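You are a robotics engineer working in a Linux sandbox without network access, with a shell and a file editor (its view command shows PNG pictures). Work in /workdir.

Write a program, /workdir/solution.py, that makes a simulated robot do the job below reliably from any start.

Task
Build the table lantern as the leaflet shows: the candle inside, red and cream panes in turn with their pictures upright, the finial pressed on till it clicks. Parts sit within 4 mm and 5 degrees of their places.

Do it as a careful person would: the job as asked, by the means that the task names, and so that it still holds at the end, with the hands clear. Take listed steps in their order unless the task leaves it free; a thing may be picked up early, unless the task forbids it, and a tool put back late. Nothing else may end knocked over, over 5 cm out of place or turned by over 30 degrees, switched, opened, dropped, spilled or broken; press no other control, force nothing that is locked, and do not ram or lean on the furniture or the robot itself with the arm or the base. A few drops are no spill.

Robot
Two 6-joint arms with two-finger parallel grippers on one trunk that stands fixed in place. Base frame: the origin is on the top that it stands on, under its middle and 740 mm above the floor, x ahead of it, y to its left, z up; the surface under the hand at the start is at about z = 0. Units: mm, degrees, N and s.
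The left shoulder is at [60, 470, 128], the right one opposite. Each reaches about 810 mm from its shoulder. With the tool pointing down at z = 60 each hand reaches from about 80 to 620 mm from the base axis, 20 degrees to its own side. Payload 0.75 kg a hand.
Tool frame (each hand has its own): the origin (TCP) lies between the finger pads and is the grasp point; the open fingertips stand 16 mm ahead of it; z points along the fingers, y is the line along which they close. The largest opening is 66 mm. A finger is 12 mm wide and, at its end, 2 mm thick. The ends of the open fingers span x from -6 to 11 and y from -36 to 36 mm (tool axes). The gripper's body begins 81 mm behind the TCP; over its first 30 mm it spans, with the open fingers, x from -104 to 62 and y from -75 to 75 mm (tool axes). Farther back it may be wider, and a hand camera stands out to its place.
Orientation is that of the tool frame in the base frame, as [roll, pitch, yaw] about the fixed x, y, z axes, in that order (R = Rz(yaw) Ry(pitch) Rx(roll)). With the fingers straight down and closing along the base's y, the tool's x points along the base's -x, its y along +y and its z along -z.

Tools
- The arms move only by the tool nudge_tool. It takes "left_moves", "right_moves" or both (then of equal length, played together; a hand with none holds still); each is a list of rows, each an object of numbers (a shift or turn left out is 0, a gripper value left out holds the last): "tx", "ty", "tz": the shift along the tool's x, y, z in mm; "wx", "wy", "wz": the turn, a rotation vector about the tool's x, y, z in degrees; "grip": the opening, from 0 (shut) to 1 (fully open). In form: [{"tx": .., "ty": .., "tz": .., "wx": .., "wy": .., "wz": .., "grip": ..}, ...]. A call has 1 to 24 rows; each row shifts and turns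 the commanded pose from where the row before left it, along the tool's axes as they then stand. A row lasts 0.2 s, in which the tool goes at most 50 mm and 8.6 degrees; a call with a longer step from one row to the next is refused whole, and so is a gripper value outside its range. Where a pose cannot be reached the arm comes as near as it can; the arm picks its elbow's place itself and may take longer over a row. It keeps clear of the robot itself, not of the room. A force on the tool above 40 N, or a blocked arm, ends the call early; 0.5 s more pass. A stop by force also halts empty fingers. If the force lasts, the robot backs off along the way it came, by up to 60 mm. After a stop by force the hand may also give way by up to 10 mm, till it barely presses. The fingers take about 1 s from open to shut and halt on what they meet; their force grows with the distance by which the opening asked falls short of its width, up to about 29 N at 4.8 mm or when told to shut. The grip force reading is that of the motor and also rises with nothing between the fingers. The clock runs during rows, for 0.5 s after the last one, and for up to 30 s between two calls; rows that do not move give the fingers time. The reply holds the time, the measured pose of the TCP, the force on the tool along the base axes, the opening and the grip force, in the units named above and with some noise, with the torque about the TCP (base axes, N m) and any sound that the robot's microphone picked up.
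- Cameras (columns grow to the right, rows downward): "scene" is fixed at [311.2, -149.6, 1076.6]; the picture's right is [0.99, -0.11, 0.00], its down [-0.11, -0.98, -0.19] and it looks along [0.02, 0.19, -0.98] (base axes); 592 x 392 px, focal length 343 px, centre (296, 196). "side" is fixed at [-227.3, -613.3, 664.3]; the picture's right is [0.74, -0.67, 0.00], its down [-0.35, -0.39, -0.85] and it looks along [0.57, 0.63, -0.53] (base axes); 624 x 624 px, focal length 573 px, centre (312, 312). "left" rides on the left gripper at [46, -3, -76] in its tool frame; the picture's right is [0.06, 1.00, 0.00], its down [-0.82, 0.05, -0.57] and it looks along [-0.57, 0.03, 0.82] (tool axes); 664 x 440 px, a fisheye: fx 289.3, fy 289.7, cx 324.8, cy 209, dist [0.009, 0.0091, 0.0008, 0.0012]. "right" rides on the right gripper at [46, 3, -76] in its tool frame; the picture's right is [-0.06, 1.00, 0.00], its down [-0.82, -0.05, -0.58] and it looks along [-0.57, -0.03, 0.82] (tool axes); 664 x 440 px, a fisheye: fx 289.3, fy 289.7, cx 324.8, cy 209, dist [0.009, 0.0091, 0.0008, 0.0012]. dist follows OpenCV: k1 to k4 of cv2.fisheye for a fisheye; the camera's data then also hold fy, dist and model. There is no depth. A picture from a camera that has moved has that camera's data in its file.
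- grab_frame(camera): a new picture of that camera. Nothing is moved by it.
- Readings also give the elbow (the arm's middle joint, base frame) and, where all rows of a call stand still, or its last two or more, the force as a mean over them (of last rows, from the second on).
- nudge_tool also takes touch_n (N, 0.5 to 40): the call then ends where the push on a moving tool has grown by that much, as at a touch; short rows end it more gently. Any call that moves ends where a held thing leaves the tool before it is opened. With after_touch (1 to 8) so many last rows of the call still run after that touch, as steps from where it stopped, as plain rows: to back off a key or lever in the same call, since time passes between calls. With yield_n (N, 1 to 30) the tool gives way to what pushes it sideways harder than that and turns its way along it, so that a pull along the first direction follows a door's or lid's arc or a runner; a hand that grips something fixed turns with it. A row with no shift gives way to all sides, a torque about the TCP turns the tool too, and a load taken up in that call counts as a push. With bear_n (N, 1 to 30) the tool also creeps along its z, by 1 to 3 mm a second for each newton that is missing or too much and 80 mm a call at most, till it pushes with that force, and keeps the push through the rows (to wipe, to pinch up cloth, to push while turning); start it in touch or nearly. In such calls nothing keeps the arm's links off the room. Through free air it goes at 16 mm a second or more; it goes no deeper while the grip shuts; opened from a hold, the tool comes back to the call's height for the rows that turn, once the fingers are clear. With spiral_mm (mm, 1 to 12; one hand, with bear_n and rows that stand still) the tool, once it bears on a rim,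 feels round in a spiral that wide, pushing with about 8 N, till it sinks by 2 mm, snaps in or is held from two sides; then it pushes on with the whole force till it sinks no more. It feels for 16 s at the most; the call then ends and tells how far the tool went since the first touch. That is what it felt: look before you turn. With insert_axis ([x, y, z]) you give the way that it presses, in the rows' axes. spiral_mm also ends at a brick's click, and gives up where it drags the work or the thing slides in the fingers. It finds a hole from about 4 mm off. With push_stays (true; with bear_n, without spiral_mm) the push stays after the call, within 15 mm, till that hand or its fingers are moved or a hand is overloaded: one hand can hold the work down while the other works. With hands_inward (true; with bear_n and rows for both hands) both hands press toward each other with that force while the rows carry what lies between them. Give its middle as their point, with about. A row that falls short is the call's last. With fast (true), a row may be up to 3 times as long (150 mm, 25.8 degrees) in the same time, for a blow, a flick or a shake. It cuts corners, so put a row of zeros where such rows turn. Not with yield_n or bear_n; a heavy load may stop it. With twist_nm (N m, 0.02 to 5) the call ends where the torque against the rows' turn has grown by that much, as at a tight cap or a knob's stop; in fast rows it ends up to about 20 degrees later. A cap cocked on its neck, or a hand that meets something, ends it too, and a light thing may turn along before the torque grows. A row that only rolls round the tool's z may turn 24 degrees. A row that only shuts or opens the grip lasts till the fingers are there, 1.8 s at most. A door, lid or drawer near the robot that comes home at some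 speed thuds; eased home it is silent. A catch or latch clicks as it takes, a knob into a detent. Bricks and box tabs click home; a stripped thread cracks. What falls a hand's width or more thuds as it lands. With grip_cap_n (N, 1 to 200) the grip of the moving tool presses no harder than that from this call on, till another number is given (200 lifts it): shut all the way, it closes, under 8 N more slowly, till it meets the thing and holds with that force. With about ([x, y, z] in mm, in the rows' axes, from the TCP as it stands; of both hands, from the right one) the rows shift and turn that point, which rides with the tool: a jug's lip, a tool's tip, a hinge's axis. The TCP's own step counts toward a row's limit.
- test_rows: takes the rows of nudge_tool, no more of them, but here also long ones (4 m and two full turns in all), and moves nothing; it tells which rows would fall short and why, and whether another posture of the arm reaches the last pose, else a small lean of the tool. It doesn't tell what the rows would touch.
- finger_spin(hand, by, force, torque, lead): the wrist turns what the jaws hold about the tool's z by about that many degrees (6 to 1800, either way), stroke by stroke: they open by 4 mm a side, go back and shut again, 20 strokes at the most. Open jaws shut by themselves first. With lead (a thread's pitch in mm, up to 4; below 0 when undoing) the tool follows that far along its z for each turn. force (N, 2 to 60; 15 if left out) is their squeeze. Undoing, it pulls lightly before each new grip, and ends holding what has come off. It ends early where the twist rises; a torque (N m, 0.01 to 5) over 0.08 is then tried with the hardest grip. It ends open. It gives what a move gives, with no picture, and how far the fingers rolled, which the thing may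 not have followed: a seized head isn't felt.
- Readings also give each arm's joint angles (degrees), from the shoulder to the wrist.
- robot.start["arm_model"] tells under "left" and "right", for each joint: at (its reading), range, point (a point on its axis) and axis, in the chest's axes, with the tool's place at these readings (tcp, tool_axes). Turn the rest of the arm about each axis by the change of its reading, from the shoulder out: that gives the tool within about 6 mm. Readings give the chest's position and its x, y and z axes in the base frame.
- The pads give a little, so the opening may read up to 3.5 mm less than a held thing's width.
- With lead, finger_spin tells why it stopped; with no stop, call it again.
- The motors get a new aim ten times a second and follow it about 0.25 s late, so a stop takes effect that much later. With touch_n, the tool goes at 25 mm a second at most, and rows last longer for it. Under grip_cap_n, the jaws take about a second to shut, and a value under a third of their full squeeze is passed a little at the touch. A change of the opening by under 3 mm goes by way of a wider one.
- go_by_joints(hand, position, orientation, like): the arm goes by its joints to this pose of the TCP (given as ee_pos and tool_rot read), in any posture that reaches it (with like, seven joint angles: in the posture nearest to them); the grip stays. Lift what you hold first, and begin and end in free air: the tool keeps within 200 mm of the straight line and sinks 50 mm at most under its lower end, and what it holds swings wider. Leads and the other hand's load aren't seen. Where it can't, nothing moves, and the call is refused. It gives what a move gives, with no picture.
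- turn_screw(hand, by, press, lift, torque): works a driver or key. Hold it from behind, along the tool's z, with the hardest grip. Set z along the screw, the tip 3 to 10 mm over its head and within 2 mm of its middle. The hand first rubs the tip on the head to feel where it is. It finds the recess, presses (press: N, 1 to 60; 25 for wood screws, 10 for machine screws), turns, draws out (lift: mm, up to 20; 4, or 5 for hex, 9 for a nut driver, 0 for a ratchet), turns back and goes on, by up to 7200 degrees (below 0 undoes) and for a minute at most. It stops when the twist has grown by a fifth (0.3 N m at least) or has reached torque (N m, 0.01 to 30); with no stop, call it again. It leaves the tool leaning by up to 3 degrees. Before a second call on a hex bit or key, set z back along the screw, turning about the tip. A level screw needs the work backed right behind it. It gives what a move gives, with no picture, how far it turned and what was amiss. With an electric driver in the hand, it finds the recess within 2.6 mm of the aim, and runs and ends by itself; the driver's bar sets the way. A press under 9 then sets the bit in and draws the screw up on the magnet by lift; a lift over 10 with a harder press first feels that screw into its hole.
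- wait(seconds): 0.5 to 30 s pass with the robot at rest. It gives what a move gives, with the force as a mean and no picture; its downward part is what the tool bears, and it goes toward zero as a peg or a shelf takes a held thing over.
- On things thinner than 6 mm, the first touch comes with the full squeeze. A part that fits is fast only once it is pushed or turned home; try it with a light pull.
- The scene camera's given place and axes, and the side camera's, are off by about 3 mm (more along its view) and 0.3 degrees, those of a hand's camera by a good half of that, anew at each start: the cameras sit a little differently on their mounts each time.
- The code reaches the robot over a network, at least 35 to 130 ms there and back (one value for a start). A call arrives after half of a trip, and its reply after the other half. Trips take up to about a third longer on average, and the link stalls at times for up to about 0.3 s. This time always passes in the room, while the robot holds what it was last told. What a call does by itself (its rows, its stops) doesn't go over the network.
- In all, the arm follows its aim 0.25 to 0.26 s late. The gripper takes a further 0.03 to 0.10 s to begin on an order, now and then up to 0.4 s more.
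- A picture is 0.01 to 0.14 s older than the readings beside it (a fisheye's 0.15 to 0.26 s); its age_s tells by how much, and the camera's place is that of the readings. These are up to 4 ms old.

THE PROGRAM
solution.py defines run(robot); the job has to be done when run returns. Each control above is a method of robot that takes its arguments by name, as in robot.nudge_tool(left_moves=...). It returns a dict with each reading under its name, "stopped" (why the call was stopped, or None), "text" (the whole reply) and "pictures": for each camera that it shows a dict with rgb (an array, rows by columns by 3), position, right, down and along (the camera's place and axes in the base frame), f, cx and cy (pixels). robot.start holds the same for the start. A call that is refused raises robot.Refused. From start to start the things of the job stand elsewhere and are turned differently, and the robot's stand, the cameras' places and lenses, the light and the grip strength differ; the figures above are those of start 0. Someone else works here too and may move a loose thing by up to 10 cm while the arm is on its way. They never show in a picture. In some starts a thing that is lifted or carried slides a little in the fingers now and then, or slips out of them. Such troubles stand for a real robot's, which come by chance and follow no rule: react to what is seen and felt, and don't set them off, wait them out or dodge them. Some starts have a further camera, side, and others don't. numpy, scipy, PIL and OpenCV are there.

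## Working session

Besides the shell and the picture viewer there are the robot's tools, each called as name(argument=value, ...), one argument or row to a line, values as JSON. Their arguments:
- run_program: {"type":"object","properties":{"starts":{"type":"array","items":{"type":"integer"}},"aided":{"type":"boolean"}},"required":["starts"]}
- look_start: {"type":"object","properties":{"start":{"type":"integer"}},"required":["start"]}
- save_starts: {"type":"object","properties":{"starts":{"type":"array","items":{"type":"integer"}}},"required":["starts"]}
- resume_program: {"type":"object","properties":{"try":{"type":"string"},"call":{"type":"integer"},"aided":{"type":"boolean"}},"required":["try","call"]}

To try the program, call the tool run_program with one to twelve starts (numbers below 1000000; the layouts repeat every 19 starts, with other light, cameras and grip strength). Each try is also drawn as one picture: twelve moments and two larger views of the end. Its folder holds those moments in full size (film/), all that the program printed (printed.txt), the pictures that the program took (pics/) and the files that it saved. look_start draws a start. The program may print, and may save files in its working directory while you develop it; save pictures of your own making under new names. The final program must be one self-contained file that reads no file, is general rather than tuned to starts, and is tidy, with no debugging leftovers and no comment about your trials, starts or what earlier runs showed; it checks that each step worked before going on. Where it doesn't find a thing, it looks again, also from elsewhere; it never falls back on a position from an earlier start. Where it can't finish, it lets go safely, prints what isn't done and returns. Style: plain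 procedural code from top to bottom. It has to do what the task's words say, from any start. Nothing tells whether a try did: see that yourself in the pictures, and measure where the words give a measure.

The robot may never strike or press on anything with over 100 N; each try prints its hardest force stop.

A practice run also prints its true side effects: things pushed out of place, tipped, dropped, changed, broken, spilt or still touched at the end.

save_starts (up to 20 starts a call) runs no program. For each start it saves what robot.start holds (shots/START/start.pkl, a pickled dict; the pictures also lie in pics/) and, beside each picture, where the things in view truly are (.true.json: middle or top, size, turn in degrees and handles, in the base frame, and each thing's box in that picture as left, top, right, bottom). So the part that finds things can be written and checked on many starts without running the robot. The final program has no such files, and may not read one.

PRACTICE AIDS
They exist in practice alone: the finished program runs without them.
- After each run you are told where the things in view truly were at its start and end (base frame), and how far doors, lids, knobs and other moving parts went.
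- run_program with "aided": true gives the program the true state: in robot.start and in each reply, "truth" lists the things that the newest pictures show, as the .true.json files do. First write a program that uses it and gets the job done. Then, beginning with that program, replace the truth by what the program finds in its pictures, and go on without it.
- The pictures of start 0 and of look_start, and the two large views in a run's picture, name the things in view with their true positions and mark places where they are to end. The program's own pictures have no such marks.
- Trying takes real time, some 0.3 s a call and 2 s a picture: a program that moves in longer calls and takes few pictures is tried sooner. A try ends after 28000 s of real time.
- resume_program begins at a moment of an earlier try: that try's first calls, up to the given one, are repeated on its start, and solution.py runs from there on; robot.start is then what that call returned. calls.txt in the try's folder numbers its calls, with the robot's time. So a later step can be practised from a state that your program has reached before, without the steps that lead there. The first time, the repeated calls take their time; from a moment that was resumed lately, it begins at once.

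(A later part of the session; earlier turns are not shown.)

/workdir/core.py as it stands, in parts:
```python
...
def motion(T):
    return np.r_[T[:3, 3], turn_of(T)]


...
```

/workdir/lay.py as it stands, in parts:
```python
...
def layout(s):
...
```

```bash
cd /workdir && cat src/k_job.py; cat exp/log.py; cat mk.py
```

```text
# ---------------------------------------------------------------- taking and placing parts

WALL_TOP = DECK - PEG + POST_HEIGHT


def grasp_of(part, pitch):
    return grip_pose(part['grip'], 0, pitch)


def turned(T, yaw):
    return T @ flat(0, 0, 0, yaw)


def approach_height(part, seat):
    """How far over its seat a part is clear of all that is built."""
    return max(WALL_TOP - seat[2, 3], part['depth']) + MARGIN + 2 if part['kind'] != 'candle' else 50.0


def plan_carry(world, part, goal, lift, more=()):
    """The arm, the grasp, and the part's turns at both ends that make for the easiest carry to a goal."""
    start, around = part_pose(world, part), surroundings(world, [part['name']], more)
    clearing = 130 if part['frame'] == 'rack' else 50
    best = dict(cost=np.inf)
    for side in SIDES:
        for rank, pitch in enumerate(part['pitches']):
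            grasp, cost = grasp_of(part, pitch), 0.25 * rank
            if cost < best['cost']:
                first, a = easiest(world, side, [turned(start, yaw) @ grasp for yaw in part['turns']], clearing, around, part['open'])
                cost += first
            if cost < best['cost']:
                second, b = easiest(world, side, [turned(goal, yaw) @ grasp for yaw in part['turns']], lift, around)
                if cost + second < best['cost']:
                    best = dict(cost=cost + second, side=side, grasp=grasp, first=part['turns'][a], second=part['turns'][b])
    return best


def find_standing(world, view, part):
    """Where a waiting part stands in a hand's picture, or None."""
    if part['frame'] == 'roof':
        return see(world, view, 'roof')
    if part['frame'] is not None:
        see(world, view, part['frame'])
    shift = (3, 3, 1.5) if part['frame'] is None else (1.2, 1.2, 0.7)
    T = see_part(world, view, part, part_pose(world, part), shift, (0.7, 0.7, 1.0 * (part['kind'] == 'pane') + 0.01))
    if T is not None and part['frame'] is None:
        T = flat(*T[:3, 3])
        part['at'] = T
    return T


def take(world, side, part, grasp, turn):
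    """Picks up a part, looking at it twice on the way down, and lifts it a little."""
    park(world, other(side))
    set_grip(world, side, part['open'])
    T = part_pose(world, part)
    for height in (70, 30):
        (travel if height > 50 else straight)(world, side, raised(turned(T, turn) @ grasp, height))
        T = find_standing(world, hand_view(world, side), part)
        if T is None:
            part['found'] = part['frame'] == 'rack'
            raise Trouble('the %s is not where it was' % part['name'])
    T = turned(T, turn)
    straight(world, side, raised(T @ grasp, 10))
    settle(world, side, T @ grasp, 1.0, tries=3)
    set_grip(world, side, 0)
    if abs(world[side]['opening'] - part['width']) > 2.5:
        set_grip(world, side, part['open'])
        rise(world, side, 40)
        raise Trouble('the fingers did not close on the %s as they should' % part['name'])
    part['home'] = part['frame'], inv(frame_pose(world, part['frame'])) @ T
    part.update(frame=side, at=inv(tool_pose(world, side)) @ T)
    part['grasped'] = part['at']
    world['known'].discard(part['name'])
    rise(world, side, 30, 6)


def look_past(world, side, part, frame):
    """Measures in one picture how a part lies in the hand and where the thing is that it goes onto."""
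    view = hand_view(world, side)
    base = frame_pose(world, frame)
    if frame is not None and part['kind'] != 'roof':
        loosen(world, frame, 0.2, 0.1)
        base = see(world, view, frame)
        if base is None:
            loosen(world, frame, 6, 4)
            base = see(world, view, frame)
    spin = 1.5 if len(part['turns']) < 12 else 0.01
    for size in (1, 3):
        T = see_part(world, view, part, view['tool'] @ part['grasped'], size * np.array([1, 1, 2]),
                     size * np.array([2, 2, spin]), view['tool'][:3, 3])
        if T is not None:
            part['at'] = inv(view['tool']) @ T
            break
    return base


def let_go(world, side, part, frame, at):
    set_grip(world, side, part['let go'])
    part.update(frame=frame, at=at)
    rise(world, side, 36)


PECKS = np.r_[np.zeros((2, 3)), ring(1, 0, 6), ring(1.9, 0, 8, 20)]


def lower_into(world, side, part, frame, seat):
    """Brings a held part from above into its seat, trying places close by if it catches on the rim."""
    foot, outward = part['at'][:3, 3], pose(8.0 * (part['kind'] == 'post') * seat[:3, 3] * (1, 1, 0) / HOLE_RING)
    base = frame_pose(world, frame)
    travel(world, side, raised(base @ outward @ seat, approach_height(part, seat)) @ inv(part['at']))
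    for height, offset in ((None, None), (part['depth'] + 16, outward)):
        if height:
            straight(world, side, raised(base @ offset @ seat, height) @ inv(part['at']), 20)
        base = look_past(world, side, part, frame)
        if base is None:
            return False
    for peck in PECKS * part['play']:
        for tolerance in (1.0, 0.4 * part['play']):
            hover = raised(base @ seat @ pose(peck), part['depth'] + 6) @ inv(part['at'])
            miss = apply(tool_pose(world, side), foot) - apply(hover, foot)
            if norm(miss * (1, 1, 0.3)) > tolerance:
                settle(world, side, hover, tolerance, foot)
            if tolerance == 1.0:
                seen = look_past(world, side, part, frame)
                base = base if seen is None else seen
        aim = base @ seat @ pose(peck)
        straight(world, side, raised(aim, part['depth'] - 6.5) @ inv(part['at']), 2.5, mover=go_on)
        if (inv(aim) @ part_pose(world, part))[2, 3] < part['depth'] - 3.5:
            straight(world, side, raised(aim, part['depth'] - part['carried']) @ inv(part['at']), 3, mover=go_on)
            seen = look_past(world, side, part, frame)
            miss = (inv((base if seen is None else seen) @ seat) @ part_pose(world, part))[:3, 3]
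            if miss[2] < part['depth'] - 3.5 and norm(miss[:2]) < 4.5:
                return True
        straight(world, side, raised(aim, part['depth'] + 10) @ inv(part['at']), 6, learning=False)
    raise Trouble('the %s does not go into its place' % part['name'])


def press_home(world, side, part):
    """Presses the finial down till it clicks."""
    for _ in range(6):
        if 'click' in world['sounds']:
            return
        straight(world, side, raised(tool_pose(world, side), -2.5), 1.5, mover=go_on)
    raise Trouble('the finial does not click')


def mount(world, part, seat):
    """Puts one part into its seat on the plinth, and looks whether it sits there."""
    if not part['found']:
        locate(world, part['name'])
    if part['frame'] not in SIDES:
        plan = plan_carry(world, part, thing_pose(world, 'plinth') @ seat, approach_height(part, seat))
        if plan['cost'] == np.inf:
            raise Trouble('neither arm can carry the %s to its place' % part['name'])
        if part['kind'] == 'roof':
            rehearse(world, plan['side'], part, turned(seat, plan['second']) @ plan['grasp'])
        take(world, plan['side'], part, plan['grasp'], plan['first'])
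    side, world['sounds'] = part['frame'], ''
    poses = [thing_pose(world, 'plinth') @ turned(seat, yaw) @ inv(part['at']) for yaw in part['turns']]
    seat = turned(seat, part['turns'][easiest(world, side, poses, approach_height(part, seat), surroundings(world))[1]])
    if not lower_into(world, side, part, 'plinth', seat):
        locate(world, 'plinth')
        raise Trouble('the plinth was not where it had been')
    if part['kind'] == 'finial':
        press_home(world, side, part)
    let_go(world, side, part, 'plinth', seat)
    if part['kind'] == 'roof':
        world['outline']['plinth'] = lambda eye: placed_edges(ROOF_SEAT, roof_outline(eye - ROOF_SEAT[:3, 3]))
        loosen(world, 'plinth', 1.5, 1)
    view = hand_view(world, side)
    base = see(world, view, 'plinth')
    T = see_part(world, view, part, part_pose(world, part), (1, 1, 3), (1.5, 1.5, 0.01))
    miss = None if T is None else motion(inv((thing_pose(world, 'plinth') if base is None else base) @ seat) @ T)
    print(part['name'], 'sits off by', miss)
    part['seated'] = True


def rehearse(world, side, part, grasp):
    """Looks at the lantern from where the hand will be when the roof hides it."""
    park(world, other(side))
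    for height in (part['depth'] + MARGIN + 2, part['depth'] + 6):
        travel(world, side, raised(thing_pose(world, 'plinth') @ grasp, height))
        if see(world, hand_view(world, side), 'plinth') is None:
            locate(world, 'plinth')
            raise Trouble('the plinth was not where it had been')


# ---------------------------------------------------------------- making room

def reach_excess(world, places, left, right, trunk):
    """By how much places of the plinth are too far from either shoulder or too near the trunk."""
    away = [norm(places - shoulder_of(world, side)[:2], axis=-1) for side in SIDES]
    return np.maximum(np.maximum(away[0] - left, away[1] - right), trunk - norm(places, axis=-1))


def off_line(points, a, b):
    """The distances of points from the lines from a to b."""
    run = b - a
    share = np.clip(((points - a) * run).sum(-1) / np.maximum((run * run).sum(-1), 1e-6), 0, 1)
    return norm(points - a - share[..., None] * run, axis=-1)


def building_place(world):
    """The nearest place for the plinth at which both arms can work all around it."""
    here = thing_pose(world, 'plinth')[:2, 3]
    if reach_excess(world, here, 508, 568, 172) <= 0:
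        return here
    places = MAP_POINTS[::2, ::2].reshape(-1, 2)
    places = places[norm(places - here, axis=1) < 130]
    rims = distances(stacked(tray_bodies(world) + wall_bodies(world)), np.c_[places, np.full(len(places), 6)])
    cost = norm(places - here, axis=1) + 8 * np.maximum(reach_excess(world, places, 498, 558, 185), 0) \
        + 20 * np.maximum(FLANGE_RADIUS + 10 - rims, 0)
    for name in ('candle', 'finial'):
        cost += 60 * (off_line(part_pose(world, part_named(world, name))[:2, 3], here, places) < FLANGE_RADIUS + 28)
    return places[cost.argmin()]


def set_aside(world, part, keep_off):
    """Stands the candle or the finial on a free spot away from the line keep_off."""
    here = part_pose(world, part)[:2, 3]
    places = MAP_POINTS[48:240:6, 70:-70:6].reshape(-1, 2)
    bodies = work_bodies(world, [part['name']]) + tray_bodies(world) + wall_bodies(world)
    room = distances(stacked(bodies), np.c_[places, np.full(len(places), 6)])
    good = (room > 50) & (off_line(places, *keep_off) > 190) & (norm(places, axis=1) > 160)
    for place in sorted(places[good], key=lambda place: norm(place - here))[:30:3]:
        spot = flat(*place, level_at(world, place))
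        plan = plan_carry(world, part, spot, 50)
        if plan['cost'] < 3:
            side, spot = plan['side'], turned(spot, plan['second'])
            take(world, side, part, plan['grasp'], plan['first'])
            return set_down(world, side, part, spot)
    raise Trouble('there is no free spot for the %s' % part['name'])


def set_down(world, side, part, spot):
    travel(world, side, raised(spot, 30) @ inv(part['at']))
    look_past(world, side, part, None)
    straight(world, side, raised(spot, 6) @ inv(part['at']), 8)
    straight(world, side, raised(spot, -3) @ inv(part['at']), 2, mover=go_on)
    T = part_pose(world, part)
    let_go(world, side, part, None, flat(*T[:2, 3], spot[2, 3]))


def drag_plinth(world, place):
    """Pinches the plinth between its well and a flat side, and slides it to the place."""
    plinth, around = thing_pose(world, 'plinth'), surroundings(world)
    pull = np.r_[place - plinth[:2, 3], 0]
    face = wrap(bearing_of(pull) - yaw_of(plinth) - 30, 60)
    face = bearing_of(pull) - yaw_of(plinth) - face
    options = []
    for side in SIDES:
        for turn, yaw, pitch in [(turn, yaw, pitch) for turn in (0, 180) for yaw in (-90, 90) for pitch in (0, 10, 20)]:
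            grasp = flat(0, 0, 0, face + turn) @ grip_pose((45.5, 0, 30), yaw, pitch)
            cost = sum(stance_cost(world, side, pose(share * pull) @ plinth @ grasp, 50, around) for share in (0, 1))
            options.append((cost + pitch / 40 + turn / 360, side, grasp))
    cost, side, grasp = min(options, key=lambda option: option[0])
    if cost == np.inf:
        raise Trouble('neither arm can draw the plinth near')
    park(world, other(side))
    set_grip(world, side, 66)
    travel(world, side, raised(plinth @ grasp, 70))
    plinth = see(world, hand_view(world, side), 'plinth')
    if plinth is None:
        locate(world, 'plinth')
        raise Trouble('the plinth was not where it had been')
    straight(world, side, raised(plinth @ grasp, 24))
    settle(world, side, raised(plinth @ grasp, 18), 1.2, tries=3)
    straight(world, side, plinth @ grasp, 4, mover=go_on)
    set_grip(world, side, 0)
    start = aim = tool_pose(world, side)
    goal = pose(pull) @ start
    for _ in range(4 * (abs(world[side]['opening'] - 51) < 4)):
        aim = moved(aim, np.r_[(goal - tool_pose(world, side))[:2, 3], np.zeros(4)])
        if not drive(world, side, line_path(world, side, [aim], 4), False) or norm((goal - tool_pose(world, side))[:2, 3]) < 5:
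            break
    drive(world, side, [world[side]['q']], False)
    shift = (tool_pose(world, side) - start)[:3, 3] * (1, 1, 0)
    set_thing(world, 'plinth', pose(shift) @ plinth, 5, 4)
    set_grip(world, side, 66)
    rise(world, side, 50)
    if see(world, look_at(world, side, apply(thing_pose(world, 'plinth'), (0, 0, DECK))), 'plinth') is None:
        locate(world, 'plinth')


LANTERN_BODIES = [solid(column(FLANGE_RADIUS, 0, 140, 12)), solid(np.r_[column(EAVE_RADIUS, 140, 146, 12), column(20, 140, 200)])]


def make_room(world):
    """Draws the plinth within reach, and moves the candle or the finial if it is in the way."""
    for name in ('candle', 'finial'):
        if not part_named(world, name)['found']:
            locate(world, name)
    here, place = thing_pose(world, 'plinth')[:2, 3], building_place(world)
    finial = part_named(world, 'finial')
    if norm(place - here) > 0:
        for part in (part_named(world, 'candle'), finial):
            if off_line(part_pose(world, part)[:2, 3], here, place) < FLANGE_RADIUS + 28:
                set_aside(world, part, (here, place))
        drag_plinth(world, place)
    plinth = thing_pose(world, 'plinth')
    if reach_excess(world, plinth[:2, 3], 520, 580, 160) > 0:
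        raise Trouble('the plinth is not within easy reach')
    if plan_carry(world, finial, plinth @ FINIAL_SEAT, 30, [(body, plinth) for body in LANTERN_BODIES[:1]])['cost'] > 4:
        set_aside(world, finial, (plinth[:2, 3], plinth[:2, 3]))


# ---------------------------------------------------------------- the job

def persist(step, world, *arguments, tries=5):
    for left in reversed(range(tries)):
        try:
            return step(world, *arguments)
        except Trouble as trouble:
            print('Trouble: %s.' % trouble)
            if not left:
                raise


def build_order(world):
    """The parts with their seats, in the leaflet's order; within a step the far seats come first."""
    def far_first(seats):
        return sorted(seats, key=lambda seat: -norm((thing_pose(world, 'plinth') @ seat)[:3, 3] - shoulder_of(world, 'left')))

    def near_first(parts):
        return sorted(parts, key=lambda part: part['at'][1, 3])

    panes = [part for part in world['parts'] if part['kind'] == 'pane']
    return [(part_named(world, 'candle'), CANDLE_SEAT),
            *zip(near_first([pane for pane in panes if pane['red']]), far_first(PANE_SEATS[::2])),
            *zip(near_first([pane for pane in panes if not pane['red']]), far_first(PANE_SEATS[1::2])),
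            *zip(near_first([part for part in world['parts'] if part['kind'] == 'post']), far_first(POST_SEATS)),
            (part_named(world, 'roof'), ROOF_SEAT), (part_named(world, 'finial'), FINIAL_SEAT)]


def run(robot):
    world = make_world(robot)
    try:
        survey(world)
        persist(make_room, world)
        for part, seat in build_order(world):
            persist(mount, world, part, seat)
    except Trouble as trouble:
        print('Not done:', trouble)
    for side in SIDES:
        park(world, side)


# ---- development logging
import pickle, time, traceback
np.set_printoptions(precision=2, suppress=True, linewidth=200)
LOG = []
STATE = {}
def T_(): return '%6.1f' % STATE['w']['reply']['time']
def _wrap(name, after=None, before=None):
    inner = globals()[name]
    def outer(*a, **k):
        if before: before(*a, **k)
        r = inner(*a, **k)
        if after: after(r, *a, **k)
        return r
    globals()[name] = outer
def _keep(v, w, *a):
    LOG.append(dict(tag=v.get('side', 'scene'), time=w['reply']['time'], v={k: x for k, x in v.items() if k not in ('light', 'ridges', 'rgb', 'tints')},
                    jpg=cv2.imencode('.png', v['rgb'].astype(np.uint8))[1], fits=[], x=w['x'].copy()))
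    v['id'] = len(LOG) - 1
_wrap('make_world', lambda w, r: STATE.update(w=w))
_wrap('hand_view', _keep); _wrap('scene_view', _keep)
def _oname(o): return next((n for n in ('plinth', 'rack', 'roof', 'pane', 'post', 'candle', 'finial') if globals()[n + '_outline'] is o), 'lantern')
def _fit(r, views, o, T, spread, bodies=(), search=True):
    v = views[0]
    LOG[v['id']]['fits'].append(dict(name=_oname(o), T0=T, spread=spread, bodies=bodies, cam=v['T'].copy(), blocks=v['blocks'], r=dict(r)))
    print('     fit', v['id'], _oname(o), '%.2f %d' % (r['share'], r['count']), gap(r['T'], T))
_wrap('fit', _fit)
def _reply(r, w, reply):
    if reply.get('stopped') or reply.get('heard'): print(T_(), '!!', reply.get('stopped'), '|', reply.get('heard'), [reply[s + '_contact_force'] for s in SIDES], [reply[s + '_width'] for s in SIDES])
_wrap('take_reply', _reply)
for _n in ('locate', 'confirm', 'drag_plinth'): _wrap(_n, before=lambda w, *a, _n=_n, **k: print(T_(), _n, *[x for x in a if not isinstance(x, list)]))
for _n in ('mount', 'set_aside'): _wrap(_n, before=lambda w, p, *a, _n=_n, **k: print(T_(), '==', _n, p['name']))
_wrap('plan_carry', lambda r, w, p, *a: print(T_(), ' plan', p['name'], {k: (v if k != 'grasp' else round(lean_of(v @ np.diag([1, -1, -1, 1])))) for k, v in r.items()}))
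_wrap('travel', lambda r, w, s, T: print(T_(), '  travel', s, T[:3, 3].round(), gap(tool_pose(w, s), T)[:3], w[s]['q'].round()))
_wrap('settle', lambda r, w, s, T, tol, point=(0, 0, 0), **k: print(T_(), '  settle', apply(tool_pose(w, s), point) - apply(T, point), gap(tool_pose(w, s), T)[3:]))
_wrap('go_on', lambda r, w, s, path: print(T_(), '  go_on', gap(tool_pose(w, s), tool_pose(w, s, path[-1])), w['reply'][s + '_contact_force']))
_wrap('set_grip', lambda r, w, s, o: print(T_(), '  grip', s, o, w[s]['opening']))
_wrap('survey', lambda r, w: print(T_(), 'survey', w['x'], [(p['name'], part_pose(w, p)[:3, 3]) for p in w['parts'] if p['kind'] != 'post'], w['tray'] if w['tray'] is None else motion(w['tray']), w['leaflet'] if w['leaflet'] is None else motion(w['leaflet'])))
_run = run
def run(robot):
    try: _run(robot)
    except Exception: print(traceback.format_exc())
    finally: pickle.dump(LOG, open('log.pkl', 'wb'))
import sys,glob
fs=sorted(glob.glob('/workdir/src/[a-y]_*.py'))
src=''.join(open(f).read() for f in fs)
open('/workdir/core.py','w').write(src)
if len(sys.argv)>1: open('/workdir/solution.py','w').write(src+''.join(open(a).read() for a in sys.argv[1:]))
```

```bash
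cd /workdir && cat lg.py off.py lay.py; ls runs exp; ls runs/012_start14 | head; cat shots/0/pics/000_scene.true.json | head -80
```

```text
from dv import *
def load_log(run):
    run=glob.glob(f'runs/{run}*')[0] if not os.path.isdir(f'runs/{run}') else f'runs/{run}'
    return pickle.load(open(f'{run}/log.pkl','rb'))
def view_of(e):
    v=e['v']
    if 'rgb' not in v:
        v['rgb']=(cv2.imdecode(e['jpg'],1) if 'jpg' in e else e['rgb']).astype(np.float32);v['light']=(v['rgb']/255)**GAMMA
    return v
def outline_of(n):
    return (lambda eye: placed_edges(ROOF_SEAT, roof_outline(eye - ROOF_SEAT[:3, 3]))) if n=='lantern' else getattr(core,n+'_outline')
def draw(e,s=1,boxp=None):
    v=view_of(e);items=[]
    for f in e.get('fits',[]):
        u=dict(v,T=f['cam'],blocks=f['blocks']);ed=visible_edges(u,outline_of(f['name']),f['r']['T'],f['bodies'])
        items.append(apply(v['T']@inv(f['cam'])@f['r']['T'],ed[:,:3]))
    return show(v,items,s,boxp or (0,0,v['rgb'].shape[1],v['rgb'].shape[0]))
if __name__=='__main__':
    L=load_log(sys.argv[1]);nc=int(sys.argv[2]);s=float(sys.argv[3])
    ims=[]
    for a in sys.argv[4:]:
        i,_,b=a.partition(':');b=tuple(map(int,b.split(','))) if b else None
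        e=L[int(i.rstrip('n'))]
        im=draw(dict(e,fits=[]) if i.endswith('n') else e,s,b);cv2.putText(im,'%s %s %.0f'%(i,e['tag'],e['time']),(5,15),0,0.5,(255,255,255));ims.append(im)
    save('v/a.png',ims,nc)
from lay import *
import core
def fake(s,L=None,verbose=False):
    st=pickle.load(open(f'shots/{s}/start.pkl','rb'));L=L or layout(s)
    class R: start=st
    w=make_world(R);out=[];rows=[0]
    def drive(w,side,path,learning=True): w[side]['q']=np.array(path[-1]);rows[0]+=len(path)+2.5;return True
    def grip(w,side,o):
        if o==0:
            p=min(w['parts'],key=lambda p:norm(apply(part_pose(w,p),p['grip'])-tool_pose(w,side)[:3,3]));o=p['width'] if norm(apply(part_pose(w,p),p['grip'])-tool_pose(w,side)[:3,3])<5 else 52
        w[side]['opening']=o;rows[0]+=10
    def hv(w,side): rows[0]+=4;w['sounds']='click';return dict(tool=tool_pose(w,side),side=side)
    core.drive=drive;core.go_on=drive;core.set_grip=grip;core.hand_view=hv
    core.see=lambda w,v,n,y=0:thing_pose(w,n);core.see_part=lambda w,v,p,T,*a:T
    core.print=lambda *a:None if 'off by' in str(a) else out.append(str(a))
    if not hasattr(core,'pc'): core.pc=core.plan_carry;core.sa=core.set_aside
    def pc(w,p,*a):
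        r=core.pc(w,p,*a);out.append('%s%.1f%s'%(p['name'][:2],r['cost'],'' if 'side' not in r else r['side'][0]+'%d'%round(lean_of(r['grasp']@np.diag([1,-1,-1,1])))));return r
    core.plan_carry=pc
    core.set_aside=lambda w,p,k:(out.append('ASIDE'),core.sa(w,p,k))
    for n in('plinth','rack','roof'): set_thing(w,n,L[n],1,1)
    w['tray']=L['rack']@flat(-17,-538);w['leaflet']=L['rack']@flat(160,-250)
    for k,at in enumerate(RACKED_PANES): add_part(w,'pane%d'%k,'pane','rack',at)['red']=k<3
    for k,at in enumerate(RACKED_POSTS): add_part(w,'post%d'%k,'post','rack',at)
    add_part(w,'roof','roof','roof',np.eye(4))
    for n in('candle','finial'): add_part(w,n,n,None,flat(*L[n][:3,3]))
    for side in SIDES: w[side]['calibrated']=True
    t=time.time()
    try:
        for side in SIDES: park(w,side)
        persist(make_room,w,tries=2);out.append('drag%s'%(thing_pose(w,'plinth')-L['plinth'])[:2,3].round())
        for part,seat in build_order(w): persist(mount,w,part,seat,tries=1)
        for side in SIDES: park(w,side)
    except Trouble as e: out.append('FAIL %s'%e)
    print(s,' '.join(out),'cpu %.0f sim %.0f'%(time.time()-t,rows[0]*.2),flush=True)
if __name__=='__main__':
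    for s in map(int,sys.argv[1:]): fake(s)
from dv import *
def things(s):
    out={}
    for f in sorted(glob.glob(f'shots/{s}/pics/*.true.json')):
        for t in json.load(open(f))['things']:
            key=(t['name'],tuple(np.round(t['centre'][:2])))
            out[key]=t
    return list(out.values())
def layout(s):
    th=things(s);L={}
    for n,k in [('lantern plinth','plinth'),('lantern roof','roof'),('battery candle','candle'),('brass finial','finial')]:
        a=[t for t in th if t['name']==n]
        L[k]=flat(*a[0]['centre'][:2],a[0]['foot_top_z'][0],a[0]['yaw']) if a else None
    red=sorted([t for t in th if t['name']=='red pane'],key=lambda t:t['centre'][1])
    if len(red)==3:
        d=np.array(red[2]['centre'])-red[0]['centre']
        L['rack']=flat(*red[1]['centre'][:2],0,np.degrees(np.arctan2(-d[0],d[1])))
    return L
if __name__=='__main__':
    for s in range(19):
        L=layout(s);st=pickle.load(open(f'shots/{s}/start.pkl','rb'))
        sl=np.array(st['arm_model']['left']['point'][1]);sr=np.array(st['arm_model']['right']['point'][1])
        f=lambda T:'(%4.0f %4.0f %2.0f %4.0f)'%(*T[:3,3],yaw_of(T)) if T is not None else 'None'
        print(s,*[k[:3]+f(L.get(k)) for k in('rack','plinth','roof','candle','finial')],'dL %.0f dR %.0f'%(norm(L['plinth'][:2,3]-sl[:2]),norm(L['plinth'][:2,3]-sr[:2])),sl,st['right_ee_pos'])
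exp:
base.py
e1.py
e2.py
e3.py
e4.py
log.py

runs:
002_start1
003_start14
004_start14
005_start14
006_start0
006_start15
007_start0
008_start1
009_start1
012_start0
012_start14
calls.txt
film
film.png
log.pkl
pics
printed.txt
solution.py
{"time_s": 0.0, "things": [{"name": "lantern plinth", "centre": [362.0, -28.0, 13.0], "size": [176.0, 152.0, 26.0], "yaw": -86.0, "tilt": 0, "foot_top_z": [0.0, 26.0], "box": [285, 197, 336, 252]}, {"name": "battery candle", "centre": [194.0, -83.0, 38.0], "size": [38.0, 38.0, 75.0], "yaw": 151.0, "tilt": 0, "foot_top_z": [0.0, 75.0]}, {"name": "lantern post", "centre": [241.0, 372.0, 69.0], "size": [13.0, 13.0, 124.0], "yaw": -90.0, "tilt": 0, "foot_top_z": [7.0, 131.0], "box": [254, 90, 261, 109]}, {"name": "red pane", "centre": [346.0, 350.0, 62.0], "size": [50.0, 5.0, 113.0], "yaw": -90.0, "tilt": 0, "foot_top_z": [5.0, 118.0], "box": [289, 88, 293, 118]}, {"name": "lantern post", "centre": [241.0, 327.0, 69.0], "size": [13.0, 13.0, 124.0], "yaw": -90.0, "tilt": 0, "foot_top_z": [7.0, 131.0], "box": [255, 103, 262, 121]}, {"name": "cream pane", "centre": [436.0, 350.0, 62.0], "size": [50.0, 5.0, 113.0], "yaw": -90.0, "tilt": 0, "foot_top_z": [5.0, 118.0], "box": [317, 86, 322, 115]}, {"name": "lantern post", "centre": [241.0, 282.0, 69.0], "size": [13.0, 13.0, 124.0], "yaw": -90.0, "tilt": 0, "foot_top_z": [7.0, 131.0], "box": [256, 118, 264, 134]}, {"name": "red pane", "centre": [346.0, 260.0, 62.0], "size": [50.0, 5.0, 113.0], "yaw": -90.0, "tilt": 0, "foot_top_z": [5.0, 118.0], "box": [292, 116, 296, 144]}, {"name": "lantern post", "centre": [241.0, 237.0, 69.0], "size": [13.0, 13.0, 124.0], "yaw": -90.0, "tilt": 0, "foot_top_z": [7.0, 131.0], "box": [257, 132, 265, 148]}, {"name": "cream pane", "centre": [436.0, 260.0, 62.0], "size":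 [50.0, 5.0, 113.0], "yaw": -90.0, "tilt": 0, "foot_top_z": [5.0, 118.0], "box": [320, 113, 326, 141]}, {"name": "lantern post", "centre": [241.0, 192.0, 69.0], "size": [13.0, 13.0, 124.0], "yaw": -90.0, "tilt": 0, "foot_top_z": [7.0, 131.0], "box": [258, 146, 266, 161]}, {"name": "red pane", "centre": [346.0, 170.0, 62.0], "size": [50.0, 5.0, 113.0], "yaw": -90.0, "tilt": 0, "foot_top_z": [5.0, 118.0], "box": [295, 144, 299, 170]}, {"name": "lantern post", "centre": [241.0, 147.0, 69.0], "size": [13.0, 13.0, 124.0], "yaw": -90.0, "tilt": 0, "foot_top_z": [7.0, 131.0], "box": [260, 161, 267, 172]}, {"name": "cream pane", "centre": [436.0, 170.0, 62.0], "size": [50.0, 5.0, 113.0], "yaw": -90.0, "tilt": 0, "foot_top_z": [5.0, 118.0], "box": [323, 141, 330, 167]}, {"name": "lantern roof", "centre": [352.0, -305.0, 41.0], "size": [192.0, 166.0, 71.0], "yaw": -93.0, "tilt": 0, "foot_top_z": [5.0, 76.0], "box": [287, 284, 346, 352]}, {"name": "brass finial", "centre": [193.0, -185.0, 25.0], "size": [26.0, 26.0, 39.0], "yaw": 65.0, "tilt": 0, "foot_top_z": [5.0, 44.0], "box": [255, 276, 263, 285]}]}
```

View /workdir/start0/pics/000_side.png

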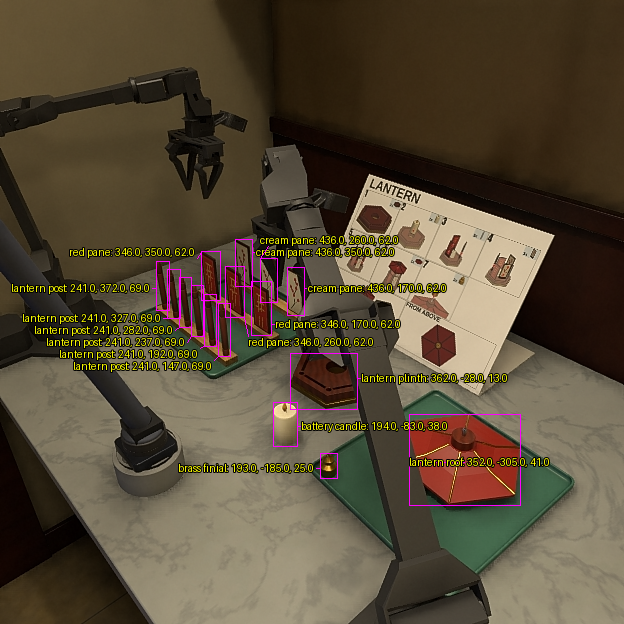

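```bash
cd /workdir && cat runs/012_start14/printed.txt | cut -c1-220 | head -150; head -30 runs/012_start14/calls.txt; cat dv.py
```

```text
   1.4   travel left [270. 470. 268.] [-0.6 -1.7  1.3] [ -0. -35. 114.   1.  90.  -0.]
   3.9   travel right [ 270. -470.  268.] [-2.5 -2.3  1. ] [ -0. -35. 114.  -1.  90.  -0.]
   3.9 locate plinth
   3.9 confirm plinth [182.5  27.5]
   9.5   travel left [172.  65. 170.] [ 1.57  2.69 -3.39] [ 75.   3. 100.  -1.  63.   0.]
     fit 1 plinth 1.00 406 [ -5.36 -17.52   6.48  -3.66  -0.05 -21.91]
     fit 1 plinth 0.35 102 [ -3.8  -19.06  -7.77  -1.68   2.98  21.71]
     fit 1 plinth 1.00 407 [ -5.36 -17.52   6.48  -3.53   0.9    8.08]
     fit 1 plinth 1.00 407 [ -5.36 -17.52   6.49  -3.62   0.43  -6.92]
  14.6   travel left [270. 470. 268.] [-1.56 -1.08 -0.38] [  0. -35. 114.   1.  87.   1.]
  18.4   travel right [169. -17. 210.] [-4.82  1.56 -4.73] [77. 11. 81. -1. 74.  1.]
     fit 2 plinth 1.00 174 [-6.47  0.5  -0.43  0.83  3.46 -7.59]
  22.5   travel right [179.  30. 176.] [-0.34 -1.07 -1.65] [76. 34. 50.  2. 97. 59.]
     fit 3 plinth 1.00 283 [-0.76 -0.57  1.99 -0.1   0.75  0.15]
  28.4   travel right [204.   5. 161.] [  2.21   1.19 -10.33] [ 66.  24.  72.  16.  79. -61.]
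     fit 4 plinth 1.00 360 [ 1.01  0.77  0.62  0.42  0.12 -0.24]
  29.5 locate roof
  29.5 confirm roof [ 372.5 -235. ]
  34.9   travel right [ 341. -258.  170.] [ 2.   -1.23  3.7 ] [ 35. -10. 113.   2.  62.   4.]
     fit 5 roof 0.27 452 [-1.6   4.45 -0.48 -0.42  0.09  5.35]
     fit 5 roof 0.93 455 [-1.29  5.56 -1.21  0.35  0.01 15.3 ]
     fit 5 roof 0.93 455 [-1.29  5.56 -1.19  0.35  0.05  0.29]
     fit 5 roof 0.93 455 [ -1.27   5.58  -1.23   0.34   0.09 -14.7 ]
  38.9   travel right [ 270. -470.  268.] [-1.42  3.79  2.78] [ -2. -36. 114.   4.  90.   4.]
  42.1   travel left [168.  79. 210.] [ 0.83 -0.29 -2.13] [75. -1. 96.  0. 67.  3.]
     fit 6 plinth 1.00 344 [ 0.63 -0.3   0.07 -0.11 -0.06  0.17]
  46.5   travel left [206.  62. 171.] [2.59 1.16 1.77] [ 64.  10.  88.  15.  72. -65.]
     fit 7 plinth 1.00 61 [-1.6   1.09 -1.29  0.17 -0.14  0.23]
  52.6   travel left [181.  32. 166.] [ 1.24  0.42 -0.84] [75. 19. 76.  1. 82. 58.]
     fit 8 plinth 1.00 293 [-0.2   0.32 -0.14 -0.13  0.24  0.02]
  56.5   travel left [285. 305. 242.] [-0.76 -2.83  0.43] [ 44. -22. 111.  -9.  78.  48.]
     fit 9 rack 0.89 165 [-4.42  5.37 -0.35 -0.2   0.05  0.49]
  57.6 locate finial
  57.6 confirm finial [382.5  70. ]
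  60.6   travel left [363.  94. 141.] [ 0.48 -0.68  1.1 ] [52. 16. 87.  0. 59.  4.]
     fit 10 finial 0.91 185 [ 1.33 -0.68  0.76 -0.35 -0.32  0.  ]
  61.6 locate candle
  61.6 confirm candle [ 142.5 -150. ]
  66.3   travel left [270. 470. 268.] [-1.34 -1.85  1.48] [ -0. -35. 114.   2.  88.   2.]
  69.5   travel right [ 135. -180.  141.] [ 1.59 -1.26  2.24] [ 74. -19. 127.   2.  56.   4.]
     fit 11 plinth 0.99 491 [ 0.63 -0.64  0.22  0.03 -0.01 -0.09]
     fit 11 candle 0.80 123 [ 4.19  1.65 -1.14  0.03  0.31 -0.08]
  70.6 survey [  -0.57    0.09    0.01   -0.71    2.92   -3.58    0.03   -0.51   -0.76    0.04    0.01    0.04    0.49   -0.18    0.13    0.06   -0.07    0.05    1.24    0.26   -0.3    -2.69   -0.14   -3.88
    0.5     0.29    0.12   -0.01    0.06    0.     -0.31   -0.21    0.07   -0.14   -0.03    0.11  180.57   32.08   35.23  341.25  309.84    0.56  372.02 -229.64   30.5 ] [('red pane 3', array([342.14, 219.85,   5.  ])), 
  70.6  plan finial {'cost': np.float64(0.059016647911944074), 'side': 'left', 'grasp': 10, 'first': np.float64(15.0), 'second': np.float64(255.0)}
  70.6 == mount candle
  70.6  plan candle {'cost': np.float64(0.005287992611108215), 'side': 'right', 'grasp': 10, 'first': np.float64(60.0), 'second': np.float64(30.0)}
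  73.3   grip right 62 62.0
  74.7   travel right [ 142. -148.  117.] [ 1.23 -4.5  -4.4 ] [ 76.  -7. 121.  -1.  57.  23.]
     fit 12 candle 0.97 125 [ 0.45 -0.66 -0.27 -0.17  0.09 -0.02]
     fit 13 candle 0.92 121 [-0.19  0.02  1.49  0.02  0.1   0.02]
  82.6   settle [ 0.59 -0.4   0.33] [-0.01 -0.02 -0.13]
  84.1   grip right 0 36.6
  88.2   travel right [181.  31. 107.] [ 0.71 -0.75 -1.75] [76. 27. 75.  0. 69. 16.]
     fit 14 plinth 0.98 185 [ 0.43 -0.47  0.12 -0.05 -0.    0.01]
     fit 14 candle 0.92 95 [ 0.65 -0.67  0.26 -0.   -0.21  0.  ]
     fit 15 plinth 0.98 176 [ 0.44 -0.6  -0.12 -0.07 -0.03  0.  ]
     fit 15 candle 0.91 97 [ 0.6  -0.62  0.37  0.35 -0.59  0.  ]
  93.2   settle [0.57 0.6  0.13] [ 0.03 -0.04  0.28]
     fit 16 plinth 0.97 182 [-0.04 -0.02 -0.1   0.01  0.03  0.01]
     fit 16 candle 0.92 97 [ 0.62 -0.6   0.41  0.39 -0.62  0.  ]
 101.6   settle [0.86 0.94 0.95] [0.15 0.12 0.01]
 103.4   go_on [-0.55  0.37  2.71  0.07 -0.25 -0.06] [0.4, 1.9, 4.1]
 104.7   go_on [-0.58  0.19 -0.    0.03 -0.31 -0.  ] [1.1, 1.7, 2.6]
     fit 17 plinth 0.97 190 [ 0.19 -0.19 -0.02 -0.04  0.02  0.01]
     fit 17 candle 0.85 59 [ 0.27 -1.12  0.2  -0.76  0.19 -0.  ]
 107.5   grip right 50 50.6
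     fit 18 plinth 0.97 295 [ 0.06 -0.03  0.2   0.04  0.03 -0.02]
     fit 18 candle 0.92 86 [-0.7  -0.16  0.11 -0.31  0.11  0.02]
candle sits off by [-0.44  0.62 -0.06 -0.06  0.35  0.03]
 110.1 == mount red pane 3
 110.1  plan red pane 3 {'cost': np.float64(0.17421263398472386), 'side': 'left', 'grasp': 20, 'first': np.float64(0.0), 'second': np.float64(0.0)}
 115.5   travel right [ 270. -470.  268.] [-3.02  3.14  6.19] [ -2. -36. 114.   4.  90.   3.]
 116.9   grip left 62 62.0
 119.5   travel left [342. 220. 187.] [-2.14  0.79  2.56] [ 50.  -5. 106. -16.  64.  59.]
     fit 19 rack 0.85 189 [-0.11 -0.49  0.23  0.16  0.4   0.08]
     fit 19 pane 0.98 245 [ 0.72  2.98 -1.74 -0.3  -0.51 -0.23]
     fit 20 rack 0.94 105 [-0.61  0.4  -0.24 -0.07  0.04 -0.02]
     fit 20 pane 0.96 246 [ 0.22  2.82 -1.27 -0.35 -0.16 -0.17]
 126.3   settle [ 0.63  0.58 -1.26] [-0.15 -0.11  0.34]
 127.8   grip left 0 48.4
 132.6   travel left [213. -14. 266.] [-0.83 -1.46 -5.76] [76. 18. 61. -6. 79. 23.]
     fit 21 plinth 0.00 0 [0. 0. 0. 0. 0. 0.]
     fit 21 plinth 0.00 0 [0. 0. 0. 0. 0. 0.]
     fit 21 pane 0.99 255 [-0.31 -0.03  0.17  0.16  0.28  0.06]
 133.7 locate plinth
 138.0   travel left [270. 470. 268.] [-0.51 -1.24  2.99] [  0. -35. 113.   1.  88.   3.]
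 138.0 confirm plinth [182.5  27.5]
 142.2   travel right [173. -10. 170.] [-2.52 -1.27  3.67] [75. 12. 86.  2. 67.  4.]
     fit 23 plinth 0.46 35 [ -0.58  -4.17  -1.29  -0.38   0.11 -24.96]
     fit 23 plinth 0.98 350 [-2.25  4.54  0.03 -0.12  0.03 20.12]
     fit 23 plinth 0.98 350 [-2.25  4.54  0.04 -0.12  0.02  5.13]
     fit 23 plinth 0.98 350 [-2.25  4.54  0.03 -0.12  0.01 -9.87]
Trouble: the plinth was not where it had been.
 143.3 == mount red pane 3
Trouble: the left arm was held up (it fell short).
 147.8 == mount red pane 3
Trouble: the left arm was held up (it fell short).
 148.6 == mount red pane 3
Trouble: the left arm was held up (it fell short).
 149.4 == mount red pane 3
Trouble: the left arm was held up (it fell short).
Not done: the left arm was held up (it fell short)
 153.9   travel left [270. 470. 268.] [-1.79 -3.46 -0.46] [  1. -35. 114.   2.  88.   3.]
 157.7   travel right [ 270. -470.  268.] [-2.57  3.38  4.09] [ -1. -36. 114.   4.  91.   3.]
1 1.4 s nudge_tool
2 2.4 s nudge_tool
3 3.9 s nudge_tool
4 4.0 s grab_frame
5 9.5 s nudge_tool
6 10.6 s wait
7 10.6 s grab_frame
8 14.6 s nudge_tool
9 18.4 s nudge_tool
10 19.5 s wait
11 19.6 s grab_frame
12 22.5 s nudge_tool
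13 23.5 s wait
14 23.6 s grab_frame
15 28.4 s nudge_tool
16 29.5 s wait
17 29.6 s grab_frame
18 34.9 s nudge_tool
19 36.0 s wait
20 36.0 s grab_frame
21 38.9 s nudge_tool
22 42.1 s nudge_tool
23 43.2 s wait
24 43.2 s grab_frame
25 46.5 s nudge_tool
26 47.5 s wait
27 47.5 s grab_frame
28 52.6 s nudge_tool
29 53.6 s wait
30 53.7 s grab_frame
from core import *
import core,pickle,json,glob,os,time,sys
from dev import gam,grid,save,plot,poseT,JJ
from scipy.optimize import least_squares
np.set_printoptions(precision=2,suppress=True,linewidth=220)
def loadpic(f):
    c=json.load(open(f.replace('.png','.json'))); c['rgb']=cv2.imread(f)[:,:,::-1].copy(); return c
def show(view,items,s=2,boxp=None,pad=15,bodies=()):
    "items: (outline,T) pairs or point arrays"
    P=[]
    for it in items:
        if isinstance(it,tuple):
            e=visible_edges(view,it[0],it[1],it[2] if len(it)>2 else bodies);P.append(project(view,apply(it[1],e[:,:3])))
        else: P.append(project(view,it))
    im=gam(np.clip(view['rgb'],0,255))
    if boxp is None:
        A=np.concatenate(P) if P else np.zeros((0,2))
        boxp=(0,0,im.shape[1],im.shape[0]) if len(A)==0 else (max(0,int(A[:,0].min())-pad),max(0,int(A[:,1].min())-pad),int(A[:,0].max())+pad,int(A[:,1].max())+pad)
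    x0,y0,x1,y1=boxp
    im=cv2.resize(im[y0:y1,x0:x1],None,fx=s,fy=s,interpolation=cv2.INTER_CUBIC)
    for uv,col in zip(P,[(0,255,0),(0,255,255),(255,0,255),(255,255,0)]*9):
        for u,v in uv:
            if abs(u)<5000 and abs(v)<5000: cv2.circle(im,(int(((u-x0+.5)*s-.5)*8),int(((v-y0+.5)*s-.5)*8)),4,col,-1,cv2.LINE_AA,3)
    return im
def rect(view,T,a,b,ra,rb,s=5,step=10):
    A,B=np.meshgrid(np.arange(ra[0]*s,ra[1]*s)/s,np.arange(rb[0]*s,rb[1]*s)/s)
    X=apply(T,A[...,None]*np.array(a,float)+B[...,None]*np.array(b,float))
    im=np.clip(cv2.remap(view['rgb'],project(view,X).astype(np.float32),None,cv2.INTER_CUBIC),0,255)
    return grid(im,ra,rb,s,step)
```

```bash
cd /workdir && ls runs/012_start14/film runs/012_start14/pics | head -50; grep -n "plinth" runs/012_start0/printed.txt | cut -c1-150 | sed -n 10,45p; python3 -c "
from lay import *
for s in (0,14):
    L=layout(s);print({k:motion(v) for k,v in L.items()})
"; grep survey runs/012_start0/printed.txt -A1 | cut -c1-400
```

```text
runs/012_start14/film:
00_0s.png
01_10s.png
02_28s.png
03_42s.png
04_53s.png
05_73s.png
06_84s.png
07_100s.png
08_116s.png
09_129s.png
10_148s.png
11_158s.png

runs/012_start14/pics:
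000_left.json
000_left.png
000_right.json
000_right.png
000_scene.json
000_scene.png
000_side.json
000_side.png
004_scene.json
004_scene.png
008_left.json
008_left.png
013_right.json
013_right.png
017_right.json
017_right.png
021_right.json
021_right.png
025_right.json
025_right.png
030_left.json
030_left.png
034_left.json
034_left.png
038_left.json
038_left.png
042_left.json
042_left.png
045_left.json
045_left.png
050_right.json
050_right.png
055_right.json
055_right.png
059_right.json
25:     fit 6 plinth 1.00 193 [ 2.28 -1.11 -0.61  0.01 -1.93  2.63]
27:     fit 7 plinth 0.00 0 [0. 0. 0. 0. 0. 0.]
28:  45.2 locate plinth
30:  49.5 confirm plinth [362.5 -35. ]
32:     fit 9 plinth 0.99 366 [ -0.52   6.5    0.14   0.     0.1  -25.76]
33:     fit 9 plinth 0.99 366 [-0.53  6.49  0.16  0.02  0.09 19.24]
34:     fit 9 plinth 0.99 366 [-0.52  6.5   0.15  0.02  0.08  4.23]
35:     fit 9 plinth 0.99 366 [ -0.52   6.5    0.15   0.01   0.09 -10.76]
38:     fit 10 plinth 0.99 340 [-0.3  -2.58  0.39 -0.04 -0.69  0.3 ]
50:     fit 13 plinth 1.00 213 [-0.38  2.04  0.38  0.1   0.02  0.01]
54:  80.6 drag_plinth [260.  15.]
58:     fit 14 plinth 1.00 232 [-0.17  0.34 -0.02  0.02 -0.62  0.23]
64:     fit 15 plinth 0.12 33 [ 5.23  7.07 -0.02  0.06 -0.07 -4.57]
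65: 108.1 locate plinth
67: 112.3 confirm plinth [312.5   5. ]
69:     fit 17 plinth 1.00 339 [ -0.62   3.84   0.02   0.23  -0.07 -27.84]
70:     fit 17 plinth 1.00 317 [-0.62  3.85  0.02  0.17 -0.15 17.15]
71:     fit 17 plinth 1.00 342 [-0.62  3.85  0.04  0.2  -0.12  2.16]
72:     fit 17 plinth 1.00 342 [ -0.62   3.84   0.03   0.21  -0.1  -12.84]
73:Trouble: the plinth is not within easy reach.
74: 117.5 drag_plinth [260.  15.]
77:     fit 18 plinth 1.00 172 [ 0.2   0.54 -0.3   0.08 -0.18  0.02]
83:     fit 19 plinth 0.99 124 [-0.13  3.93 -0.08  0.02 -0.02  3.78]
95:     fit 22 plinth 0.98 204 [ 0.46  1.18  0.48  0.11  0.18 -0.07]
97:     fit 23 plinth 0.97 192 [-0.04  0.39  0.34  0.13  0.19 -0.1 ]
100:     fit 24 plinth 0.97 181 [0.17 0.42 0.09 0.07 0.12 0.  ]
105:     fit 25 plinth 0.96 189 [-0.08  0.28 -0.03 -0.04  0.17 -0.02]
108:     fit 26 plinth 0.97 287 [-0.1  -0.09  0.33 -0.08  0.1  -0.08]
123:     fit 29 plinth 0.00 0 [0. 0. 0. 0. 0. 0.]
124:     fit 29 plinth 0.00 0 [0. 0. 0. 0. 0. 0.]
126: 221.1 locate plinth
128: 225.6 confirm plinth [262.5  17.5]
130:     fit 31 plinth 0.98 345 [ -3.11   4.7    0.32   0.01  -0.01 -24.31]
131:     fit 31 plinth 0.98 347 [-3.1   4.71  0.32 -0.01 -0.03 20.67]
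132:     fit 31 plinth 0.98 347 [-3.11  4.71  0.32 -0.   -0.02  5.68]
133:     fit 31 plinth 0.98 347 [-3.1   4.71  0.32  0.01 -0.02 -9.32]
{'plinth': array([362., -28.,   0.,   0.,   0., -86.]), 'roof': array([ 352., -305.,    5.,   -0.,   -0.,  -93.]), 'candle': array([194., -83.,   0.,   0.,   0., 151.]), 'finial': array([ 193., -185.,    5.,    0.,    0.,   65.]), 'rack': array([346., 260.,   0.,   0.,   0.,   0.])}
{'plinth': array([184.,  33.,   0.,   0.,   0., -25.]), 'roof': array([ 373., -230.,    5.,    0.,    0.,  -90.]), 'candle': array([ 143., -148.,    0.,    0.,    0.,   14.]), 'finial': array([388.,  76.,   0.,   0.,   0.,  88.]), 'rack': array([346., 310.,   0.,   0.,   0.,   0.])}
  80.6 survey [  -0.87   -0.16   -0.06    1.91    1.09   -2.92    0.51    0.56    0.48   -0.02   -0.01    0.      0.35    0.19    0.15   -0.08    0.07    0.08    0.54    0.5    -0.53   -2.79    0.81    1.51
   -0.17   -0.24   -1.77    0.06   -0.03   -0.     -0.26   -0.55    1.26   -0.06   -0.12    0.05  362.72  -29.38   33.6   345.66  256.17   -0.31  351.5  -306.71   26.18] [('red pane 3', array([345.17, 166.17,   5.  ])), ('red pane 2', array([345.66, 256.17,   5.  ])), ('red pane 1', array([346.15, 346.17,   5.  ])), ('cream pane 2', array([435.16, 165.68,   5.  ])), ('cream pane 3', array([435.66,
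```

```bash
cd /workdir && sed -n 54,66p runs/012_start0/printed.txt | cut -c1-200; sed -n 74,84p runs/012_start0/printed.txt | cut -c1-200; python3 lg.py 012_start14 2 1.3 9 19 20 && ls runs/012_start0/film
```

```text
  80.6 drag_plinth [260.  15.]
  85.1   travel right [ 270. -470.  268.] [ 0.59  0.11 -2.37] [ -2. -34. 115.   4.  89.  -3.]
  86.3   grip left 66 66.0
  90.7   travel left [317. -32. 100.] [ 0.75  2.04 -0.13] [ 62.  38.  58.   2.  74. -23.]
     fit 14 plinth 1.00 232 [-0.17  0.34 -0.02  0.02 -0.62  0.23]
  96.7   settle [ 0.27  0.62 -3.03] [0.22 0.05 0.37]
  98.1   go_on [ 0.98 -0.69 14.35 -0.99 -0.28 -0.43] [0.5, 0.8, 16.4]
 100.2   grip left 0 0.0
 103.1   grip left 66 65.8
 106.9   travel left [342.   4. 171.] [-2.4   2.64 -7.94] [60. 28. 64. -2. 74.  3.]
     fit 15 plinth 0.12 33 [ 5.23  7.07 -0.02  0.06 -0.07 -4.57]
 108.1 locate plinth
 112.3   travel left [270. 470. 268.] [-0.87 -4.84  2.97] [  1. -35. 114.  -1.  89.   3.]
 117.5 drag_plinth [260.  15.]
 119.7   grip left 66 66.0
 121.4   travel left [266.   7. 100.] [ 3.   -0.62  1.7 ] [ 67.  33.  67.  -2.  80. -19.]
     fit 18 plinth 1.00 172 [ 0.2   0.54 -0.3   0.08 -0.18  0.02]
 127.6   settle [0.59 0.29 0.42] [ 0.32  0.19 -0.11]
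 129.3   go_on [ 1.44 -0.43  0.05 -0.22 -0.2   0.31] [0.5, -2.1, 3.3]
 130.9   grip left 0 52.8
 143.7   grip left 66 66.0
 147.4   travel left [244.  53. 171.] [-1.66 -0.75  0.77] [68. 10. 90. -2. 64.  4.]
     fit 19 plinth 0.99 124 [-0.13  3.93 -0.08  0.02 -0.02  3.78]
 148.5  plan finial {'cost': np.float64(1.3973289868726344), 'side': 'right', 'grasp': 10, 'first': np.float64(0.0), 'second': np.float64(30.0)}
00_0s.png
01_13s.png
02_33s.png
03_50s.png
04_69s.png
05_86s.png
06_112s.png
07_126s.png
08_153s.png
09_181s.png
10_215s.png
11_246s.png
```

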